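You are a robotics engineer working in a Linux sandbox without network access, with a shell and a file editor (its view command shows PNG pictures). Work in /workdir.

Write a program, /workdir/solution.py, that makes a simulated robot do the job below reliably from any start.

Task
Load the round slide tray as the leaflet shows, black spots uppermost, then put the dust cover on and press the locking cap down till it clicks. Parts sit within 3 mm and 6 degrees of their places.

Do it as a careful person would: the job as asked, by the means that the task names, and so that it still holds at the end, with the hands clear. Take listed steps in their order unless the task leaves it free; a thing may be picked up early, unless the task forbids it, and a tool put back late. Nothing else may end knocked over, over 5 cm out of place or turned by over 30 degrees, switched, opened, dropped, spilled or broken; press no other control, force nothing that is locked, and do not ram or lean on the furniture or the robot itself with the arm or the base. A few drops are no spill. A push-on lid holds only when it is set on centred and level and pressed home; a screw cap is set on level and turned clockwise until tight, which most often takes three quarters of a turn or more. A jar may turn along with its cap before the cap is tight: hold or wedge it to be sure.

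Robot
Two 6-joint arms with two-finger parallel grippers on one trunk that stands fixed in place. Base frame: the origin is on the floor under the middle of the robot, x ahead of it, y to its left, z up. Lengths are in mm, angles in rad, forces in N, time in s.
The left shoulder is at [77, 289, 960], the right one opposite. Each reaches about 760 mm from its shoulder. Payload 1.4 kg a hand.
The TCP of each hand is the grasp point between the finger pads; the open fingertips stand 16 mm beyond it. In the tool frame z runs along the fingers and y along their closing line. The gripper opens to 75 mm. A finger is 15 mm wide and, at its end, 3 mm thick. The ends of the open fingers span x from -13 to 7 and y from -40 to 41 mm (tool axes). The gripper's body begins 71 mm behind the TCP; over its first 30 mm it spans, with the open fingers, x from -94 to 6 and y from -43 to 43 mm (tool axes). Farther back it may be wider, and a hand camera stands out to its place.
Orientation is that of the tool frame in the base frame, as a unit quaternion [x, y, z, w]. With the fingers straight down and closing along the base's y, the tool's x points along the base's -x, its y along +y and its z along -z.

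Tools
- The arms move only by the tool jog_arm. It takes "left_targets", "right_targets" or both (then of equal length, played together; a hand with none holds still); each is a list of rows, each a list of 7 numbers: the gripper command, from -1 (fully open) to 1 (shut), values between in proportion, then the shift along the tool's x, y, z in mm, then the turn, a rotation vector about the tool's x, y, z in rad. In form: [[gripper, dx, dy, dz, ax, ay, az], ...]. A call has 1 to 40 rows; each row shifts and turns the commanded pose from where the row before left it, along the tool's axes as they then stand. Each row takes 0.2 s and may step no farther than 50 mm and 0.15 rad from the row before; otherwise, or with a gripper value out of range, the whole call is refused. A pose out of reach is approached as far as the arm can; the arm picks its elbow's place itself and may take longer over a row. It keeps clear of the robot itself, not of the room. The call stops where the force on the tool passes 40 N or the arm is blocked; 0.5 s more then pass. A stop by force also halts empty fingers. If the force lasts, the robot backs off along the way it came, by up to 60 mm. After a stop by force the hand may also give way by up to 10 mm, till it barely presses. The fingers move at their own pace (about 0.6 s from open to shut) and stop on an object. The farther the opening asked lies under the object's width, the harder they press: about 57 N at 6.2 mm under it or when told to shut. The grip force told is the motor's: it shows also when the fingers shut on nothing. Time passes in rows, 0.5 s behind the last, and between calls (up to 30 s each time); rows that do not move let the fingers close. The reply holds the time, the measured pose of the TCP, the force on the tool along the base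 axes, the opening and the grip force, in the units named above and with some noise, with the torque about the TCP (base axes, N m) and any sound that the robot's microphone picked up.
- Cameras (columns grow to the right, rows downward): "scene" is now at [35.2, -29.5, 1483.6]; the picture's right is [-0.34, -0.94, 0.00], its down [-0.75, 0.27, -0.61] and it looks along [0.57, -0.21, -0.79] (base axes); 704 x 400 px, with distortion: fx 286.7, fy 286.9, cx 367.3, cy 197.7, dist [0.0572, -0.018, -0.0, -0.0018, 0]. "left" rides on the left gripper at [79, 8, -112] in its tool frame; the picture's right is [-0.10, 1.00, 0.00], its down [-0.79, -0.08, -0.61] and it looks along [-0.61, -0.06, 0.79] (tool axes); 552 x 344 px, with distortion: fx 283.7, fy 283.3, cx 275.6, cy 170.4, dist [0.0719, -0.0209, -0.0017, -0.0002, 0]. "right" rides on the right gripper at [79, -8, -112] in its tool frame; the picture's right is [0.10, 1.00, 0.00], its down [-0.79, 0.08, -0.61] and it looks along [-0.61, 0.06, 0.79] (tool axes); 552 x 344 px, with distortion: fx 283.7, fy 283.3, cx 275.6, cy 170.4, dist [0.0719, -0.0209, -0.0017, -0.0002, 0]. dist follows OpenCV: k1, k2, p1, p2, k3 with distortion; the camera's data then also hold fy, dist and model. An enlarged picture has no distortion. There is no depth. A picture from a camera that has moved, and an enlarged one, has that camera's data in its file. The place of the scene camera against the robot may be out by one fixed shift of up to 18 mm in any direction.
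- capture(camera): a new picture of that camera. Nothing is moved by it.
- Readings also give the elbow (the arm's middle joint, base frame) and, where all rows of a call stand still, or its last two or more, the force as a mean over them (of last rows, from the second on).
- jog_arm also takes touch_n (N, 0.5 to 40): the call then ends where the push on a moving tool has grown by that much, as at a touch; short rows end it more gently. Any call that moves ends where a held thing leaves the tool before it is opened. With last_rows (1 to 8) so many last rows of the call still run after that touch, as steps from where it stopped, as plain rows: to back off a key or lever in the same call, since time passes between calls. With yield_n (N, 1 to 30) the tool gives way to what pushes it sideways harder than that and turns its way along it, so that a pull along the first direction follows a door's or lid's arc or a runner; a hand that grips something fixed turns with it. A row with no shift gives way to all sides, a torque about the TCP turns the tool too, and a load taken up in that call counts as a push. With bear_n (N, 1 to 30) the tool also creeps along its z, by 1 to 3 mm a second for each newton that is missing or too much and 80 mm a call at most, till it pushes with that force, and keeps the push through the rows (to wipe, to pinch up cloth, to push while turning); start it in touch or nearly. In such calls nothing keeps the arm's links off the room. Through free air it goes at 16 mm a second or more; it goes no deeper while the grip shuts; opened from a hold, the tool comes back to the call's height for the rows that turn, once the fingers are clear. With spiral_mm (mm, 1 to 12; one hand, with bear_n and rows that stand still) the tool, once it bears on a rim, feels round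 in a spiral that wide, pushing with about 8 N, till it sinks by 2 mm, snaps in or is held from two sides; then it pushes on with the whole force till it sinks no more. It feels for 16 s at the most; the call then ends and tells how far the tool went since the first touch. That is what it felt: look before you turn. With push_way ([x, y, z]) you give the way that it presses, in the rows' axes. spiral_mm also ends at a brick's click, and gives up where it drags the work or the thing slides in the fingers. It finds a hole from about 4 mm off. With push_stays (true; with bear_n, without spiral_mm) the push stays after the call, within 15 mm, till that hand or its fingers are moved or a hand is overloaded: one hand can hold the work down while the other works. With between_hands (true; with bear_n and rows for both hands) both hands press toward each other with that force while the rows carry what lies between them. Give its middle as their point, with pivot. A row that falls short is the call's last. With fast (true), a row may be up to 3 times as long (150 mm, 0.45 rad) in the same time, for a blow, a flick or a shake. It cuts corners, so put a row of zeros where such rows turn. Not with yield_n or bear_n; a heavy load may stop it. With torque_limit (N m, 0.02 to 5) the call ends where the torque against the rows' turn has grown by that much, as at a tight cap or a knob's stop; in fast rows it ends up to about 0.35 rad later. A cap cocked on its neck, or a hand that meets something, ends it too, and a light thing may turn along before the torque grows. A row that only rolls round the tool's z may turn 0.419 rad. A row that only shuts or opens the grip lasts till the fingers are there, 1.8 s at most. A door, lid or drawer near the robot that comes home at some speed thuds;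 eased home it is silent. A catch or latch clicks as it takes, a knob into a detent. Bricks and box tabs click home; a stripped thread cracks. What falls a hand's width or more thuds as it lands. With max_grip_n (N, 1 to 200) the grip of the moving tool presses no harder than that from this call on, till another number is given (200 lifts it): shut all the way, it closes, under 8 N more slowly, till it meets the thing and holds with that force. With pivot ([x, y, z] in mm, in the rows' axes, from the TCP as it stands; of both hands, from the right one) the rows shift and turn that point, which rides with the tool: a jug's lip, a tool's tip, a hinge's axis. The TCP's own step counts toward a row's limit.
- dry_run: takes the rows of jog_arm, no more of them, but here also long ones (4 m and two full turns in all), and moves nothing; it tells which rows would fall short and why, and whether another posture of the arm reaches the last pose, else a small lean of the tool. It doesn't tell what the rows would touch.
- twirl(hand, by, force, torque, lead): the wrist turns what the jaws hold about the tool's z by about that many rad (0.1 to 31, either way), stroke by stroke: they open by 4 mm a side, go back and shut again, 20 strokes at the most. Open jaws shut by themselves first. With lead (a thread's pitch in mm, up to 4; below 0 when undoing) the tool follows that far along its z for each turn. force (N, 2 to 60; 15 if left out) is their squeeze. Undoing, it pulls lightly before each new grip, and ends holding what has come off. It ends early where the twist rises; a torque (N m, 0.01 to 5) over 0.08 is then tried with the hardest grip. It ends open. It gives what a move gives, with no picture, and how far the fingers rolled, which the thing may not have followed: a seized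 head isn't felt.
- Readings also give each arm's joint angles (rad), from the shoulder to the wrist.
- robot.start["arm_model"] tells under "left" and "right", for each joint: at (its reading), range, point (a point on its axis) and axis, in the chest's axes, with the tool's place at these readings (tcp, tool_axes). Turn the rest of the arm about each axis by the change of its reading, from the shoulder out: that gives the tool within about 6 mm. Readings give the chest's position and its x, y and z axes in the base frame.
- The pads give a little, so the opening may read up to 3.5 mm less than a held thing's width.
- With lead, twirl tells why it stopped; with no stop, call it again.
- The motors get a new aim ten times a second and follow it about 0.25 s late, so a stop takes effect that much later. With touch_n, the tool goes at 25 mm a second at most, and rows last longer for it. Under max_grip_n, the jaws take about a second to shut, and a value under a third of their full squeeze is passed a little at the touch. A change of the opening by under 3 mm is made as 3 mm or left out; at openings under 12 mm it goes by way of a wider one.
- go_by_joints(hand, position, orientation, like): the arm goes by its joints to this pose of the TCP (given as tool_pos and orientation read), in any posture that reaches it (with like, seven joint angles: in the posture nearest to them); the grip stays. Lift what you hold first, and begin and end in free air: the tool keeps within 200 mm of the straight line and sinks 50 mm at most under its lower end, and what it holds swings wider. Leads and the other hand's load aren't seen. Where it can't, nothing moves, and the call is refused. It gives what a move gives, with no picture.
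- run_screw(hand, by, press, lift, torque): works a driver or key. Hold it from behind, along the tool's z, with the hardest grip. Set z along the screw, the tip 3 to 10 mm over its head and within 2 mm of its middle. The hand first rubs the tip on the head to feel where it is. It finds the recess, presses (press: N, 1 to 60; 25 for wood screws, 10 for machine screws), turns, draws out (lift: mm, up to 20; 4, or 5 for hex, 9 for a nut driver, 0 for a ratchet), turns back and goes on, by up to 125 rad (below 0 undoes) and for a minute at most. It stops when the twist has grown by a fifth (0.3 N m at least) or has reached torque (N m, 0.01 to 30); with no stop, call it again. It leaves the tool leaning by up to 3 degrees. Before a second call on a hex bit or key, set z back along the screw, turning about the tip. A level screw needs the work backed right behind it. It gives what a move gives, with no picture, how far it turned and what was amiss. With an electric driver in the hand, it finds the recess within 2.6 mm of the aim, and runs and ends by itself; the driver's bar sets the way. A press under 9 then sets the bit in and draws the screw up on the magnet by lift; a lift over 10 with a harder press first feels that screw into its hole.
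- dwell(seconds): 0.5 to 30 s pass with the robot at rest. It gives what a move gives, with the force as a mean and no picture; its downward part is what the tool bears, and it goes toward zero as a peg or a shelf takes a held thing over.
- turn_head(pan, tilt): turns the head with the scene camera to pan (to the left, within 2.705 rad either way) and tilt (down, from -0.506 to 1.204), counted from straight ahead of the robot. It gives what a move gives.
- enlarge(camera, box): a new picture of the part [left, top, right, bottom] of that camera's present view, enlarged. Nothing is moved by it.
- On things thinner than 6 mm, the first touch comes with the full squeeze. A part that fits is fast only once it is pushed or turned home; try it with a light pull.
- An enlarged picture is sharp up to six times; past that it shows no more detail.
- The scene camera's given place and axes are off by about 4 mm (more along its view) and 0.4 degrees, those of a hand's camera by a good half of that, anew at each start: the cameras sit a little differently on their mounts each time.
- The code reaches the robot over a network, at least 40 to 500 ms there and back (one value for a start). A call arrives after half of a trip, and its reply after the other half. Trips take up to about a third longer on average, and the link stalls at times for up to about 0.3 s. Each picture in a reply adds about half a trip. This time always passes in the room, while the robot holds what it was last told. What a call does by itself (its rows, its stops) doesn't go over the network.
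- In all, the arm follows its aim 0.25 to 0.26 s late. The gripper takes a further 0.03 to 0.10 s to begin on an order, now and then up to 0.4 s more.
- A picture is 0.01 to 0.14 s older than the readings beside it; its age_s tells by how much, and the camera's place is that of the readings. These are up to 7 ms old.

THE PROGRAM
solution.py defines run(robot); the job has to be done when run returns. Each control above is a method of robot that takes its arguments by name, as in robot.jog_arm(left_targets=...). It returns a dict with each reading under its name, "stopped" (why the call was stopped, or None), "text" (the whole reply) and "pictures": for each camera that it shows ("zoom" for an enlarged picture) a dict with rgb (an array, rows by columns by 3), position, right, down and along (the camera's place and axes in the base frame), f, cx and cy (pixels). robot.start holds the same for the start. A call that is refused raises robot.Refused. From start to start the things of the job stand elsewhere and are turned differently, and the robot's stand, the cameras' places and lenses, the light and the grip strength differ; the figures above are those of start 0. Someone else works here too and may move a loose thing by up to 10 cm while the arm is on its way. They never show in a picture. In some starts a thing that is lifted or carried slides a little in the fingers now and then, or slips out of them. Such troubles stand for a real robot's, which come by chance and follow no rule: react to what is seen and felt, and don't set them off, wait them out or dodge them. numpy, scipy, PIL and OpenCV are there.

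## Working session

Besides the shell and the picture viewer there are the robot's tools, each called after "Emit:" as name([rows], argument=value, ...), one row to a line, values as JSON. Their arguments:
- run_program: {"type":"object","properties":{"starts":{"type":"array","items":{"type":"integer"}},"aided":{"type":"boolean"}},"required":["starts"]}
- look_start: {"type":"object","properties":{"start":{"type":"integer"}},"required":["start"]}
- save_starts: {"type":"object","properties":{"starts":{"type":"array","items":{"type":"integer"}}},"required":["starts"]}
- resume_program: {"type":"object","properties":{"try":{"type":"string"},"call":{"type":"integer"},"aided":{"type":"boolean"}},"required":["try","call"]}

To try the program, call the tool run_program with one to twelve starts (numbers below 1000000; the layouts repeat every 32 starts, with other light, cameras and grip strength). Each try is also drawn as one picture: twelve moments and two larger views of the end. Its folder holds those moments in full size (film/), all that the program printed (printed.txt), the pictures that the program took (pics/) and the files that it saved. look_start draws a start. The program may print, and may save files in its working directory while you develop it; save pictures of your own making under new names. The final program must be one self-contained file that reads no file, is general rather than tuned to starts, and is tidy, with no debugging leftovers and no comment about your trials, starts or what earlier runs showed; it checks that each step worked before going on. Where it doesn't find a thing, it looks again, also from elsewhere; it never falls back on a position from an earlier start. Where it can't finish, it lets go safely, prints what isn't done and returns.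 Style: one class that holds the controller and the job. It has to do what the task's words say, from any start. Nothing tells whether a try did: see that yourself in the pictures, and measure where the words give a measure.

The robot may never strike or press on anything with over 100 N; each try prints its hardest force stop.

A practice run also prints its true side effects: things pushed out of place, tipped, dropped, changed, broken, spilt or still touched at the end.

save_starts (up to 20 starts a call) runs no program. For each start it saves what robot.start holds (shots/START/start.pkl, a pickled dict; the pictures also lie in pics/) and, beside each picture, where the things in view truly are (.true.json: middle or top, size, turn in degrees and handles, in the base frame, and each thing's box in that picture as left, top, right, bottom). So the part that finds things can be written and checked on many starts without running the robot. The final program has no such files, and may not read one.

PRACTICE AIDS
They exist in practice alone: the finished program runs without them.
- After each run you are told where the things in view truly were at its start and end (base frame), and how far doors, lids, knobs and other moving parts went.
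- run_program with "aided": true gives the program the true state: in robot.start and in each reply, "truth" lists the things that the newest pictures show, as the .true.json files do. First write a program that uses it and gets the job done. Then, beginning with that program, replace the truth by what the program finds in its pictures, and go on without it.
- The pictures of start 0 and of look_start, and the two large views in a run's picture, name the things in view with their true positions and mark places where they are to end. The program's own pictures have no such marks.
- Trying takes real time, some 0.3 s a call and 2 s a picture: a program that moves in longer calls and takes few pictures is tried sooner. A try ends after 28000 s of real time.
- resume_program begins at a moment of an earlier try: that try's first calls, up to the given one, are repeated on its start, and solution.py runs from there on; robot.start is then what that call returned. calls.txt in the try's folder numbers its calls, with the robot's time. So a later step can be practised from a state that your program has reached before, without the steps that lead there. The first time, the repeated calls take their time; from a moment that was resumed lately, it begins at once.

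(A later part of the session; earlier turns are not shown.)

```bash
cd /workdir/dev && grep -n "0.45" p4_ctrl.py p5_job.py p2_models.py; wc -l p*.py; cat build.sh
```

```text
p4_ctrl.py:38:FLAT_GRIPS = {"cover": ((50, 29, 0, 0.7), (55, 29, 0, 0.6), (60, 31, 0, 0.5), (63, 33, 0, 0.45), (66, 36, 0, 0.36),
p4_ctrl.py:40:              "cap": ((45, 13, 0, 0.6), (50, 13, 0, 0.5), (55, 15, 0, 0.45), (58, 18, 0, 0.4), (61, 22, 0, 0.34),
p4_ctrl.py:362:            return all(slide_shows(view, rack @ berth(i), colour) > 0.45 for i, colour in self.racked.items())
p4_ctrl.py:365:        if table[slots, colours].min() < 0.45:
p5_job.py:284:        for bend, least, steepest in ((0.8, 4, 55), (0.55, 3, 60), (0.45, 1, 65)):
p5_job.py:301:                if all(self.can_pinch(hand, slide, tilt, 0.45) for slide in slides):
p5_job.py:429:        if not self.reachable(hand, grasp, slack=0.05, bend=0.45):
  385 p1_geom.py
  162 p2_models.py
   89 p3_arm.py
  586 p4_ctrl.py
  547 p5_job.py
 1769 total
cd /workdir/dev; cat p[0-9]_*.py > sol.py
```

```bash
cd /workdir/dev && cat p4_ctrl.py
```

```text
# ---------------------------------------------------------------- controller and job

HANDS = ("left", "right")
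OTHER = {"left": "right", "right": "left"}
THINGS = ("tray", "rack", "cover", "cap") + ORDER

# What is estimated for an arm, with its scatter before the first look: the joints' offsets and
# gains, the foot's shift, the camera's shift and turn on its mount, and the tool's play, which
# changes as the arm moves. SAG is how far each joint gives per mm of lever beyond LEVER.
OFFSETS, GAINS, FOOT, MOUNT, PLAY = slice(0, 6), slice(6, 12), slice(12, 15), slice(15, 21), slice(21, 27)
ARM_DOUBT = np.array([0.015, 0.01, 0.01, 0.03, 0.035, 0.045] + [0.007] * 6 + [8, 5, 2]
                     + [1.7] * 3 + [0.003] * 3 + [0.9] * 3 + [0.003] * 3)
SAG, LEVER = np.array([0, 1.7e-5, 2.1e-5, 5e-5, 0, 0]), np.array([0, 400, 280, 120, 0, 0])
DOUBTS = {"left": ARM_DOUBT, "right": ARM_DOUBT, "scene": [10.0] * 3 + [0.006] * 3, "table": [2.0],
          **{thing: [0.0] * 6 for thing in THINGS}}

# How far a thing may shift and turn in its own frame, by what carries it.
ON_TABLE = np.array([25.0, 25.0, 0, 0, 0, 0.12])
IN_SLOT = np.array([4.0, 0.7, 2.0, 0.03, 0.04, 0.015])
IN_PINCH = np.array([4.0, 0.15, 4.0, 0.006, 0.12, 0.006])
IN_GRIP = np.array([2.5, 2.5, 2.5, 0.04, 0.04, 0])
ON_PIN = np.array([2.0, 2.0, 8.0, 0.04, 0.04, 0])

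# The least count and share of edge points that must agree for a thing to count as seen.
SEEN = {"tray": (40, 0.5), "rack": (30, 0.6), "cover": (25, 0.5), "cap": (13, 0.55), **dict.fromkeys(ORDER, (12, 0.5))}

# The height at which a hand crosses the table, and that of the leaflets that stand round the parts.
CROSSING, LEAFLET_TOP = TABLE + 160, TABLE + 285
COMPASS = radial(np.arange(24) * math.tau / 24)
# Where things are held: a slide in its own frame, the others by height over their foot.
SLIDE_HOLD, HOLDS = np.array([0, 0, 16.0]), {"cover": 28.5, "cap": 13.0, "tray": 75.0}
WIDTHS = {"cover": 2 * KNOB_R, "cap": 2 * CAP_R, "tray": 2 * PIN_R}
# Beyond this distance from an arm a thing is first drawn nearer, by the first of these grips that reaches it:
# tilt in degrees, height, how far short of its middle, least bend of the elbow.
FAR = 660.0
FLAT_GRIPS = {"cover": ((50, 29, 0, 0.7), (55, 29, 0, 0.6), (60, 31, 0, 0.5), (63, 33, 0, 0.45), (66, 36, 0, 0.36),
                        (66, 36, 5, 0.36), (66, 36, 10, 0.36), (66, 36, 15, 0.34)),
              "cap": ((45, 13, 0, 0.6), (50, 13, 0, 0.5), (55, 15, 0, 0.45), (58, 18, 0, 0.4), (61, 22, 0, 0.34),
                      (61, 22, 4, 0.32)),
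              "tray": ((50, 75, 0, 0.8), (60, 75, 0, 0.7), (70, 75, 0, 0.5), (75, 77, 0, 0.36))}
# The heights at which the cover and the cap end on the tray.
ON_TRAY = {"cover": 42.0, "cap": 76.0}


def name_of(thing):
    return thing + " slide" if thing in ORDER else thing


class SlideTrayJob:
    """Keeps an estimate of the arms and the parts, moves the arms by it, and does the job's steps."""

    def __init__(self, robot):
        self.robot, self.now = robot, robot.start
        self.arms = {hand: make_arm(robot.start, hand) for hand in HANDS}
        self.read, self.clicked, self.margin = {}, False, 16.0
        self.take(robot.start)
        self.aim = dict(self.read)
        self.lead = {hand: np.zeros(6) for hand in HANDS}
        self.jaws = {hand: robot.start[hand + "_width"] for hand in HANDS}
        self.lens = {hand: make_view(robot.start["pictures"][hand]) for hand in HANDS}
        self.mounts = {hand: inverse(self.read[hand]) @ self.lens[hand].pose for hand in HANDS}
        for hand in HANDS:
            self.lens[hand].camera = hand
        ends = np.cumsum([len(doubt) for doubt in DOUBTS.values()])
        self.part = {name: np.arange(end - len(doubt), end) for (name, doubt), end in zip(DOUBTS.items(), ends)}
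        self.forget()

    # ------------------------------------------------------------ the estimate

    def forget(self):
        self.doubt = np.diag(np.concatenate(list(DOUBTS.values())) ** 2)
        self.state = np.zeros(len(self.doubt))
        self.carrier, self.rest, self.freedom, self.origin = {}, {}, {}, {}
        self.ground, self.home, self.astray = np.abs(COMPASS) @ PLATE_HALF + 60, {}, set()

    @property
    def racked(self):
        """The tint of the slide in each slot of the rack that has one."""
        if ORDER[0] not in self.carrier:
            return dict.fromkeys(range(8), "any")
        return {round(self.rest[colour][1, 3] / RACK_PITCH + 3.5): colour
                for colour in ORDER if self.carrier[colour] == "rack"}

    @property
    def loaded(self):
        return [slot for slot, colour in enumerate(ORDER) if self.carrier.get(colour) == "tray"]

    def take(self, reply):
        self.now = reply
        self.clicked |= any(sound in str(reply.get("heard")) for sound in ("snap", "click"))
        for hand in HANDS:
            rotation = Rotation.from_quat(reply[hand + "_orientation"]).as_matrix()
            self.read[hand] = frame(reply[hand + "_tool_pos"], rotation)

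    def joints(self, hand):
        return np.array(self.now[hand + "_joint angles"])[JOINTS]

    def correction(self, hand, joints, state):
        """Takes a pose of the tool as it is read to where it truly is."""
        arm, values = self.arms[hand], state[self.part[hand]]
        read, slope = forward(arm, joints)
        error = values[OFFSETS] + values[GAINS] * (joints - arm.at) - SAG * (slope[2] + LEVER)
        return frame(values[FOOT]) @ forward(arm, joints + error)[0] @ inverse(read)

    def place(self, thing, state=None):
        """The true pose of a hand, the table or a thing."""
        state = self.state if state is None else state
        values = state[self.part[thing]]
        if thing == "table":
            return frame(Z * (TABLE + values[0]))
        if thing in HANDS:
            return self.correction(thing, self.joints(thing), state) @ self.read[thing] @ nudge(values[PLAY])
        return self.place(self.carrier[thing], state) @ self.rest[thing] @ nudge(values)

    def spot(self, thing):
        return self.place(thing)[:3, 3]

    def held(self, hand):
        return next((thing for thing, carrier in self.carrier.items() if carrier == hand), None)

    def put(self, thing, carrier, pose, freedom, share=1.0, pivot=(0, 0, 0)):
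        """Believe a thing to have this pose on a carrier, to within a share of its freedom about a pivot."""
        if carrier == "table":
            pose = upright([*pose[:2, 3], self.spot("table")[2]], heading(pose[:3, 0]))
        lever = np.eye(6)
        lever[:3, 3:] = np.cross(pivot, np.eye(3)).T
        self.carrier[thing], self.rest[thing] = carrier, inverse(self.place(carrier)) @ pose
        self.freedom[thing] = lever @ np.diag(freedom ** 2) @ lever.T
        part = self.part[thing]
        self.state[part] = self.doubt[part, :] = self.doubt[:, part] = 0
        self.loosen(thing, share)

    def stand(self, thing, base, target):
        """Believe a thing that a hand has left to stand with this pose on a base, and mark it to be looked for."""
        freedom = IN_SLOT if thing in ORDER else ON_TABLE if base == "table" else ON_PIN
        self.put(thing, base, self.place(base) @ target, freedom, 0.5)
        self.astray.add(thing)

    def lose(self, thing):
        """Believe a thing that has slipped to be in its place on the tray if it was over it, else where it was."""
        target = seat(ORDER.index(thing)) if thing in ORDER else frame(Z * ON_TRAY[thing])
        over = np.linalg.norm((apply(self.place("tray"), target[:3, 3]) - self.spot(thing))[:2]) < 12
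        self.stand(thing, *(("tray", target) if over else self.origin[thing]))

    def loosen(self, thing, share):
        """Allow that a thing has moved by this share of its freedom."""
        self.doubt[np.ix_(self.part[thing], self.part[thing])] += self.freedom[thing] * share ** 2

    def forget_play(self, hand, before):
        step = step_of(inverse(before) @ self.read[hand])
        kept = math.exp(-(np.linalg.norm(step[:3]) + 200 * np.linalg.norm(step[3:])) / 200)
        part = self.part[hand][PLAY]
        self.state[part] *= kept
        self.doubt[part, :] *= kept
        self.doubt[:, part] *= kept
        self.doubt[part, part] += (1 - kept ** 2) * ARM_DOUBT[PLAY] ** 2

    def eye(self, view, state):
        """The true pose of the camera that took the latest picture."""
        values = state[self.part[view.camera]]
        if view.camera == "scene":
            return frame(values[:3]) @ view.read @ frame(rotation=turn(values[3:]))
        return self.place(view.camera, state) @ self.mounts[view.camera] @ nudge(values[MOUNT])

    def sight(self, view, thing, state):
        """A thing's pose in a camera's frame, and how that changes with the estimate."""
        chain = [thing]
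        while chain[-1] in self.carrier:
            chain.append(self.carrier[chain[-1]])
        eye, pose = self.eye(view, state), self.place(thing, state)
        slope = np.zeros((6, len(state)))
        for name in {view.camera, *chain}:
            for i in self.part[name]:
                other = state + 1e-4 * (np.arange(len(state)) == i)
                moved_eye = self.eye(view, other) if name == view.camera else eye
                moved_pose = self.place(thing, other) if name in chain else pose
                slope[:, i] = step_of(inverse(pose) @ eye @ inverse(moved_eye) @ moved_pose) / 1e-4
        return inverse(eye) @ pose, slope

    def learn(self, view, thing, fit):
        """Work a fit into the estimate by an iterated Kalman step; a large surprise means the thing has moved."""
        measured = inverse(view.pose) @ fit.pose
        noise = np.diag([0.8 if view.camera == "scene" else 0.25] * 3 + [0.002 if thing == "tray" else 0.006] * 3) ** 2
        state = self.state
        for _ in range(2):
            seen, slope = self.sight(view, thing, state)
            miss = step_of(inverse(seen) @ measured) + slope @ (state - self.state)
            for share in (0, 0.3, 1, 3) if state is self.state else (0,):
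                self.loosen(thing, share)
                trust = np.linalg.solve(np.eye(6) + fit.firmness @ (slope @ self.doubt @ slope.T + noise), fit.firmness)
                self.trace("surprise", share, miss @ trust @ miss)
                if miss @ trust @ miss < 20:
                    break
            gain = self.doubt @ slope.T @ trust
            state = self.state + gain @ miss
        self.state = state
        self.doubt = self.doubt - gain @ slope @ self.doubt
        self.doubt = (self.doubt + self.doubt.T) / 2
        view.pose = self.eye(view, state)

    def trace(self, *args):
        pass

    # ------------------------------------------------------------ looking

    def picture(self, camera, box=None):
        if box is None:
            view = make_view(self.robot.capture(camera=camera)["pictures"][camera])
        else:
            view = make_view(self.robot.enlarge(camera=camera, box=box)["pictures"]["zoom"])
        view.camera, view.read = camera, view.pose
        if camera in HANDS:
            self.read[camera] = view.read @ inverse(self.mounts[camera])
        view.pose = self.eye(view, self.state)
        self.mask(view)
        return view

    def close_up(self, view, points, margin):
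        """A new picture of the part of an earlier view that holds these points, no finer than the models."""
        if view.camera in HANDS:
            view.pose = self.eye(view, self.state)
        size, pixels = np.array(view.clear.shape[::-1]), project(view, points)
        scale = view.f[0] / np.linalg.norm(points.mean(0) - view.pose[:3, 3])
        share = max(((np.ptp(pixels, axis=0) + 2 * margin * scale) / size).max(), 0.4 * scale, 1 / 6)
        if share > 0.75:
            return self.picture(view.camera)
        corner = np.clip((pixels.min(0) + pixels.max(0) - share * size) / 2, 0, size * (1 - share))
        return self.picture(view.camera, np.r_[corner, corner + share * size].astype(int).tolist())

    def mask(self, view, sought=None):
        """Mark what the robot's plate, the hands and their loads hide in a picture."""
        view.clear[:] = 1
        for y in np.arange(-10, 10) / 10:
            piece = PLATE + PLATE_HALF * [(x, y + dy, z) for x in (0, 1) for dy in (0, 0.1) for z in (-1, 1)]
            if apply(inverse(view.pose), piece)[:, 2].min() > 5:
                blank(view, piece, 3)
        for hand in HANDS:
            load, tool = self.held(hand), self.place(hand)
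            pieces = [apply(tool, piece) for piece in hand_pieces(max(self.now[hand + "_width"], 3.0))]
            if load and load == sought and hand == view.camera and load != "cover":
                pieces = []
            if load not in (None, sought, "cover"):
                pieces.append(apply(self.place(load), corners(load)))
            for piece in pieces:
                if apply(inverse(view.pose), piece)[:, 2].min() > 5:
                    blank(view, piece, 5 if hand == view.camera else 0 if load == sought == "cap" else 3)

    def outline(self, view, thing):
        """A thing's edge model, less what other things hide."""
        if thing not in ORDER:
            return {"tray": lambda eye: tray_edges(eye, self.loaded), "rack": lambda eye: rack_edges(eye, self.racked),
                    "cover": cover_edges, "cap": cap_edges}[thing]
        back = inverse(self.place(thing))
        others = [back @ self.place(colour) for colour in ORDER if colour != thing]
        to_tray, to_rack = (inverse(back @ self.place(name)) for name in ("tray", "rack"))
        to_tool = inverse(back @ self.place(view.camera)) if self.carrier[thing] == view.camera else None

        def model(eye):
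            edges = slide_edges(eye, thing)
            points = edges[:, :3]
            hidden = (np.abs(apply(to_rack, points)) < [RACK_HALF + 2, 145, RACK_TOP + 2]).all(1)
            for radius, top in ((TRAY_R, RIM_TOP + 1), (HUB_R + 1, HUB_TOP + 1), (PIN_R + 1, PIN_TOP + 1)):
                hidden |= behind_post(apply(to_tray, points), apply(to_tray, eye), radius, top)
            for other in others:
                hidden |= behind_slide(points, eye, other, 1.0)
            if to_tool is not None:
                hidden |= (apply(to_tool, points) @ [0.85, 0, 0.53]) < 15
            return edges[~hidden]
        return model

    def measure(self, view, thing):
        """Fit a thing to a picture near where it is believed to be.

        Gives True if it is seen there, False if it isn't, and None if too little of it could be in sight.
        """
        self.mask(view, thing)
        model, (seen, slope) = self.outline(view, thing), self.sight(view, thing, self.state)
        if in_sight(view, apply(self.place(thing), model(inverse(seen)[:3, 3])[:, :3])).sum() < 1.4 * SEEN[thing][0]:
            self.trace("out of sight", thing)
            return None
        spread = slope @ self.doubt @ slope.T + self.freedom[thing] / 2 + np.diag([0.6] * 3 + [0.004] * 3) ** 2
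< truncated lines 284-327 >
...     return self.spot(thing)
        if thing in ORDER:
            return None
        covered = thing == "tray" and self.carrier.get("cover") == "tray"
        parts, yaws = pattern("covered tray" if covered else thing, self.racked)
        if thing == "tray" and thing in self.carrier:
            yaws = [heading(self.place(thing)[:3, 0])]
        taken = [self.spot(name) for name in ("tray", "cover") if self.carrier.get(name) == "table" and name != thing]
        for guess in search(view, parts, yaws, centre, half, 5):
            if any(np.linalg.norm((guess[:3, 3] - spot)[:2]) < TRAY_R for spot in taken):
                continue
            close = self.close_up(view, apply(guess, corners(thing)), 70)
            for pose in search(close, parts, yaws, guess[:3, 3], 50, 3, 2.0):
                for yaw in (0, 10, -10) if thing == "tray" else (0,):
                    saved = copy.deepcopy((self.state, self.doubt, self.rest, self.carrier, self.freedom, self.astray))
                    self.put(thing, "table", pose @ upright(0 * Z, yaw * DEG), ON_TABLE, 0.3)
                    if self.measure(close, thing) and (thing != "rack" or self.sort_rack(close)):
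                        self.note_ground(thing)
                        return apply(close.read @ inverse(close.pose), self.spot(thing))
                    self.state, self.doubt, self.rest, self.carrier, self.freedom, self.astray = saved
                    close.pose = self.eye(close, self.state)
        return None

    def note_ground(self, thing):
        """Note where a thing was found; the table round it and from there to the robot counts as free."""
        pose = self.place(thing)
        front = math.copysign(150, inverse(pose)[0, 3]) * X
        points = [berth(i)[:3, 3] + shift for i in (0, 7) for shift in (0, front)] if thing == "rack" else [0 * Z]
        self.ground = np.maximum(self.ground, (apply(pose, points) @ COMPASS.T).max(0) + 100)
        self.home[thing] = pose[:3, 3]

    def sort_rack(self, view):
        """Tell the slides in the rack apart, or check those that are known."""
        rack = self.place("rack")
        if "any" not in self.racked.values():
            return all(slide_shows(view, rack @ berth(i), colour) > 0.45 for i, colour in self.racked.items())
        table = np.array([[slide_shows(view, rack @ berth(i), colour) for colour in ORDER] for i in range(8)])
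        slots, colours = linear_sum_assignment(-table)
        if table[slots, colours].min() < 0.45:
            return False
        for i, k in zip(slots, colours):
            self.put(ORDER[k], "rack", rack @ berth(i), IN_SLOT, 0.4)
        return True

    def find(self, thing):
        """Find a thing with the scene camera, first near where it was, or failing that with the hands' cameras."""
        self.trace("find", thing)
        squares = [(np.r_[self.spot(thing)[:2], TABLE], 200)] if thing in self.carrier else []
        squares += [] if thing in ORDER else [(np.array([450, 0, TABLE]), 640)]
        self.park()
        for (centre, half), (pan, tilt) in itertools.product(squares, ((0.0, 1.0), (-0.5, 1.1), (0.5, 1.1))):
            self.take(self.robot.turn_head(pan=pan, tilt=tilt))
            spot = self.seek(thing, self.picture("scene"), centre, half)
            if spot is not None:
                return spot
        centre, half = squares[0]
        for hand in HANDS:
            foot = self.arms[hand].points[0]
            for point in (centre, np.r_[foot[:2] + [380, 0], TABLE], np.r_[foot[:2] * [1, 1.4] + [160, 0], TABLE]):
                pose = self.viewpoint(hand, point, 400)
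                if pose is not None:
                    self.reach(hand, pose)
                    spot = self.seek(thing, self.picture(hand), centre, half)
                    if spot is not None:
                        return spot
            self.park(hand)
        raise RuntimeError(f"the {name_of(thing)} was not found")

    def inspect(self, hand, thing, swing=0.0, tilt=20 * DEG, distance=260):
        """Take a hand's camera to a thing on the table, if it can get a view of it, and check it."""
        for more in (0, 70, 140):
            pose = self.viewpoint(hand, self.spot(thing) + Z * 20, distance + more, swing, tilt)
            if pose is not None:
                self.reach(hand, pose)
                return self.check(hand, thing)

    # ------------------------------------------------------------ choosing poses

    def command(self, hand, pose, guess=None):
        """The pose to read and the joint angles at which the tool truly has this pose; no angles if out of reach."""
        joints = solve_joints(self.arms[hand], pose, guess)
        if joints is None:
            return inverse(self.correction(hand, self.joints(hand), self.state)) @ pose, None
        read = inverse(self.correction(hand, joints, self.state)) @ pose
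        return read, solve_joints(self.arms[hand], read, joints)

    def room(self, points, but=None):
        """How far each of these points is from the things on the table and on the tray."""
        things = [thing for thing, carrier in self.carrier.items()
                  if carrier in ("table", "tray") and but not in (thing, carrier)]
        return np.min([distance_to(thing, apply(inverse(self.place(thing)), points)) for thing in things]
                      + [np.full(len(points), np.inf)], axis=0)

    def reachable(self, hand, *poses, slack=0.1, bend=0.55, low=False, but=None):
        """Whether the arm has these poses clear of everything, with this slack in its joints and bend in its elbow.

        A low pose may have the hand's camera just over the table. Under the height of the leaflets,
        which lean away from the parts, the hand has to stay over the free ground.
        """
        for pose in poses:
            balls, radii = apply(pose, HAND_BALLS[:, :3]), HAND_BALLS[:, 3]
            heights = balls[:, 2] - TABLE
            to_edge = (self.ground - balls @ COMPASS.T).min(1)
            to_leaflets = np.maximum(to_edge + 0.25 * heights, balls[:, 2] - LEAFLET_TOP)
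            to_plate = np.linalg.norm(from_plate(balls), axis=1)
            to_rest = np.min([heights + 15 * low, self.room(balls, but), to_plate], axis=0)
            if (to_leaflets < radii).any() or (to_rest - radii)[2:].min() < 6:
                return False
        return all(self.in_range(hand, pose, slack, bend) for pose in poses)

    def in_range(self, hand, pose, slack, bend):
        """Whether the joints allow a pose, and the robot's own guard against touching itself does."""
        arm, (read, joints) = self.arms[hand], self.command(hand, pose)
        if joints is None or joints[2] < bend:
            return False
        if np.minimum(joints - arm.limits[:, 0], arm.limits[:, 1] - joints).min() < slack:
            return False
        balls = apply(read, HAND_BALLS[:, :3])
        to_foot = np.linalg.norm((balls - arm.points[0])[:, :2], axis=1) - 50 - HAND_BALLS[:, 3]
        to_plate = np.linalg.norm(from_plate(apply(read, HAND_SKIN)), axis=1)
        return min(to_foot.min(), to_plate.min()) >= self.margin + 50 * slack

    def bearing(self, hand, point):
        return heading(point - self.arms[hand].points[0])

    def distance(self, hand, thing):
        return np.linalg.norm((self.spot(thing) - self.arms[hand].points[0])[:2])

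    def nearest(self, thing):
        return sorted(HANDS, key=lambda hand: self.distance(hand, thing))

    def viewpoint(self, hand, point, distance, swing=0.0, tilt=20 * DEG, apart_from=None):
        """A pose within reach whose camera has this point in the clear part of its picture, or None."""
        mount = self.mounts[hand]
        target = apply(mount, unit(np.array([0, -0.3, 1])) * distance)
        ways = [(a, b) for a in np.arange(-90, 91, 15) * DEG for b in np.arange(-30, 51, 10) * DEG]
        for other_swing, other_tilt in sorted(ways, key=lambda way: abs(way[0] - swing) + 1.2 * abs(way[1] - tilt)):
            rotation = pointing(self.bearing(hand, point) + other_swing, other_tilt)
            pose = frame(point - rotation @ target, rotation)
            if pose[2, 3] > TABLE + 95 and (apart_from is None or hand_gap(pose, apart_from) > 110):
                if self.reachable(hand, pose):
                    return pose
        return None

    # ------------------------------------------------------------ moving

    def jog(self, hand, poses, rest=2, **options):
        """Play commanded poses as rows; breaks off the step if the arm stops or falls short, or a load is lost."""
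        rows, before, short = [], self.read[hand], 0.0
        for pose in poses + [None] * rest:
            start = self.aim[hand]
            pose = start if pose is None else pose
            step = step_of(inverse(start) @ pose)
            count = int(max(np.linalg.norm(step[:3]) / 48, np.linalg.norm(step[3:]) / 0.145)) + 1
            for share in np.arange(1, count + 1) / count:
                stop = between(start, pose, share)
                rows.append([np.clip(1 - self.jaws[hand] / 37.5, -1, 1), *step_of(inverse(self.aim[hand]) @ stop)])
                self.aim[hand] = stop
        for first in range(0, len(rows), 40):
            targets = {hand + "_targets": np.round(rows[first:first + 40], 6).tolist()}
            self.take(self.robot.jog_arm(**targets, **options))
            if self.now["stopped"] or "out of reach" in self.now["text"]:
                self.trace("stopped", self.now["stopped"])
                short = apart(self.aim[hand], self.read[hand])
                self.aim[hand], self.lead[hand] = self.read[hand], np.zeros(6)
                break
        self.forget_play(hand, before)
        for side in HANDS:
            load = self.held(side)
            if load and self.now[side + "_width"] < (0.8 if load in ORDER else 10):
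                self.lose(load)
                raise InterruptedError(f"the {name_of(load)} slipped out of the {side} hand")
        if self.now["stopped"]:
            raise InterruptedError(f"the {hand} arm was stopped: {self.now['stopped']}")
        if poses and (short > 20 or "robot's body" in self.now["text"]):
            self.margin += 4
            raise InterruptedError(f"the {hand} arm fell short")

    def move(self, hand, *poses, pace=12.0, **options):
        """Take the tool in straight lines through these true poses."""
        way, last, lead = [], self.aim[hand], self.lead[hand]
        for pose in poses:
            goal = frame(lead[:3]) @ self.command(hand, pose, self.joints(hand))[0] @ frame(rotation=turn(lead[3:]))
            way += [between(last, goal, share) for share in eased(int(apart(last, goal) / pace) + 1)]
            last = goal
        self.jog(hand, way, **options)

    def reach(self, hand, pose, pace=32.0):
        """Cross the table to a true pose: up, over by the joints' way, and down."""
        arm, here = self.arms[hand], self.place(hand)
        stops = [pose]
        if np.linalg.norm((pose - here)[:2, 3]) > 40:
            first, last = (raised(end, max(0, CROSSING - end[2, 3])) for end in (here, pose))
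            middle = between(first, last, 0.5)
            stops = [stop for stop in (first, middle, last) if self.reachable(hand, stop, slack=0.03, bend=0.4)] + stops
        joints = [solve_joints(arm, self.aim[hand], self.joints(hand))]
        joints += [self.command(hand, stop)[1] for stop in stops]
        if joints[-1] is None:
            raise InterruptedError(f"a pose is out of the {hand} arm's reach")
        joints = np.array([self.joints(hand) if angles is None else angles for angles in joints])
        lengths = [apart(forward(arm, a)[0], forward(arm, b)[0], 330) + 0.01 for a, b in zip(joints, joints[1:])]
        marks = np.r_[0, np.cumsum(np.maximum(lengths, 250 * np.abs(np.diff(joints, axis=0)).max(1)))]
        way = [forward(arm, [np.interp(share * marks[-1], marks, column) for column in joints.T])[0]
               for share in eased(int(marks[-1] / pace) + 1)]
        self.lead[hand] = np.zeros(6)
        self.jog(hand, way, rest=3)
        self.trace("lag", apart(self.aim[hand], self.read[hand]))
        if 7 < apart(self.aim[hand], self.read[hand]) < 60:
            self.realign(hand)
        if apart(self.aim[hand], self.read[hand]) > 35:
            self.aim[hand] = self.read[hand]
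            raise InterruptedError(f"the {hand} arm did not arrive")

    def realign(self, hand):
        """Command the aim outright: rows are relative, and a stop or a shortfall moves the pose they start from."""
        aim = self.aim[hand]
        with contextlib.suppress(self.robot.Refused):
            self.take(self.robot.go_by_joints(
                hand=hand, position=aim[:3, 3].tolist(), like=list(self.now[hand + "_joint angles"]),
                orientation=Rotation.from_matrix(aim[:3, :3]).as_quat().tolist()))
        self.trace("realigned", hand, apart(self.aim[hand], self.read[hand]))

    def settle(self, hand, pose, within, gaps=(14, 6), point=PINCH, back=Z, twist=0.022):
        """Bring a point of the tool to where the pose has it, within (across, closing line, height).

        The tool trails its command by the joints' friction, which stays alike while they keep their
        direction; so it halts at these gaps before the pose to learn how far the command must lead.
        """
        across = unit(np.cross(pose[:3, 1], Z))
        axes = np.array([across, np.cross(Z, across), Z])
        for gap in (*gaps, 0):
            goal = frame(back * gap) @ pose
            for _ in range(4):
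                self.move(hand, goal, rest=1)
                tool = self.place(hand)
                miss = axes @ (apply(goal, point) - apply(tool, point))
                lean = turn_of(tool[:3, :3].T @ goal[:3, :3])
                self.trace("settle", gap, miss, lean)
                if not gap and np.all(np.abs(miss) <= within) and np.linalg.norm(lean) < twist:
                    return
                mend = np.clip(miss, -8, 8) * (1 if gap else np.abs(miss) > np.array(within) * 0.6)
                shift = mend @ axes - tool[:3, :3] @ np.cross(lean, point)
                self.lead[hand] = self.lead[hand] + 0.75 * np.r_[shift, lean]
                if gap and np.linalg.norm(miss[:2]) < 7:
                    break

    def grip(self, hand, width, force=200):
        self.jaws[hand] = width
        self.jog(hand, [], rest=1, max_grip_n=force)
        return self.now[hand + "_width"]

    def park(self, *hands):
        """Take hands (by default both) up and aside, out of the scene camera's way."""
        for hand in hands or HANDS:
            azimuth = (50 if hand == "left" else -50) * DEG
            foot = self.arms[hand].points[0] * [1, 1, 0]
            pose = frame(foot + 230 * radial(np.array(azimuth)) + Z * (TABLE + 330), pointing(azimuth, 30 * DEG))
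            if np.linalg.norm(self.spot(hand) - pose[:3, 3]) > 25:
                self.reach(hand, pose)
```

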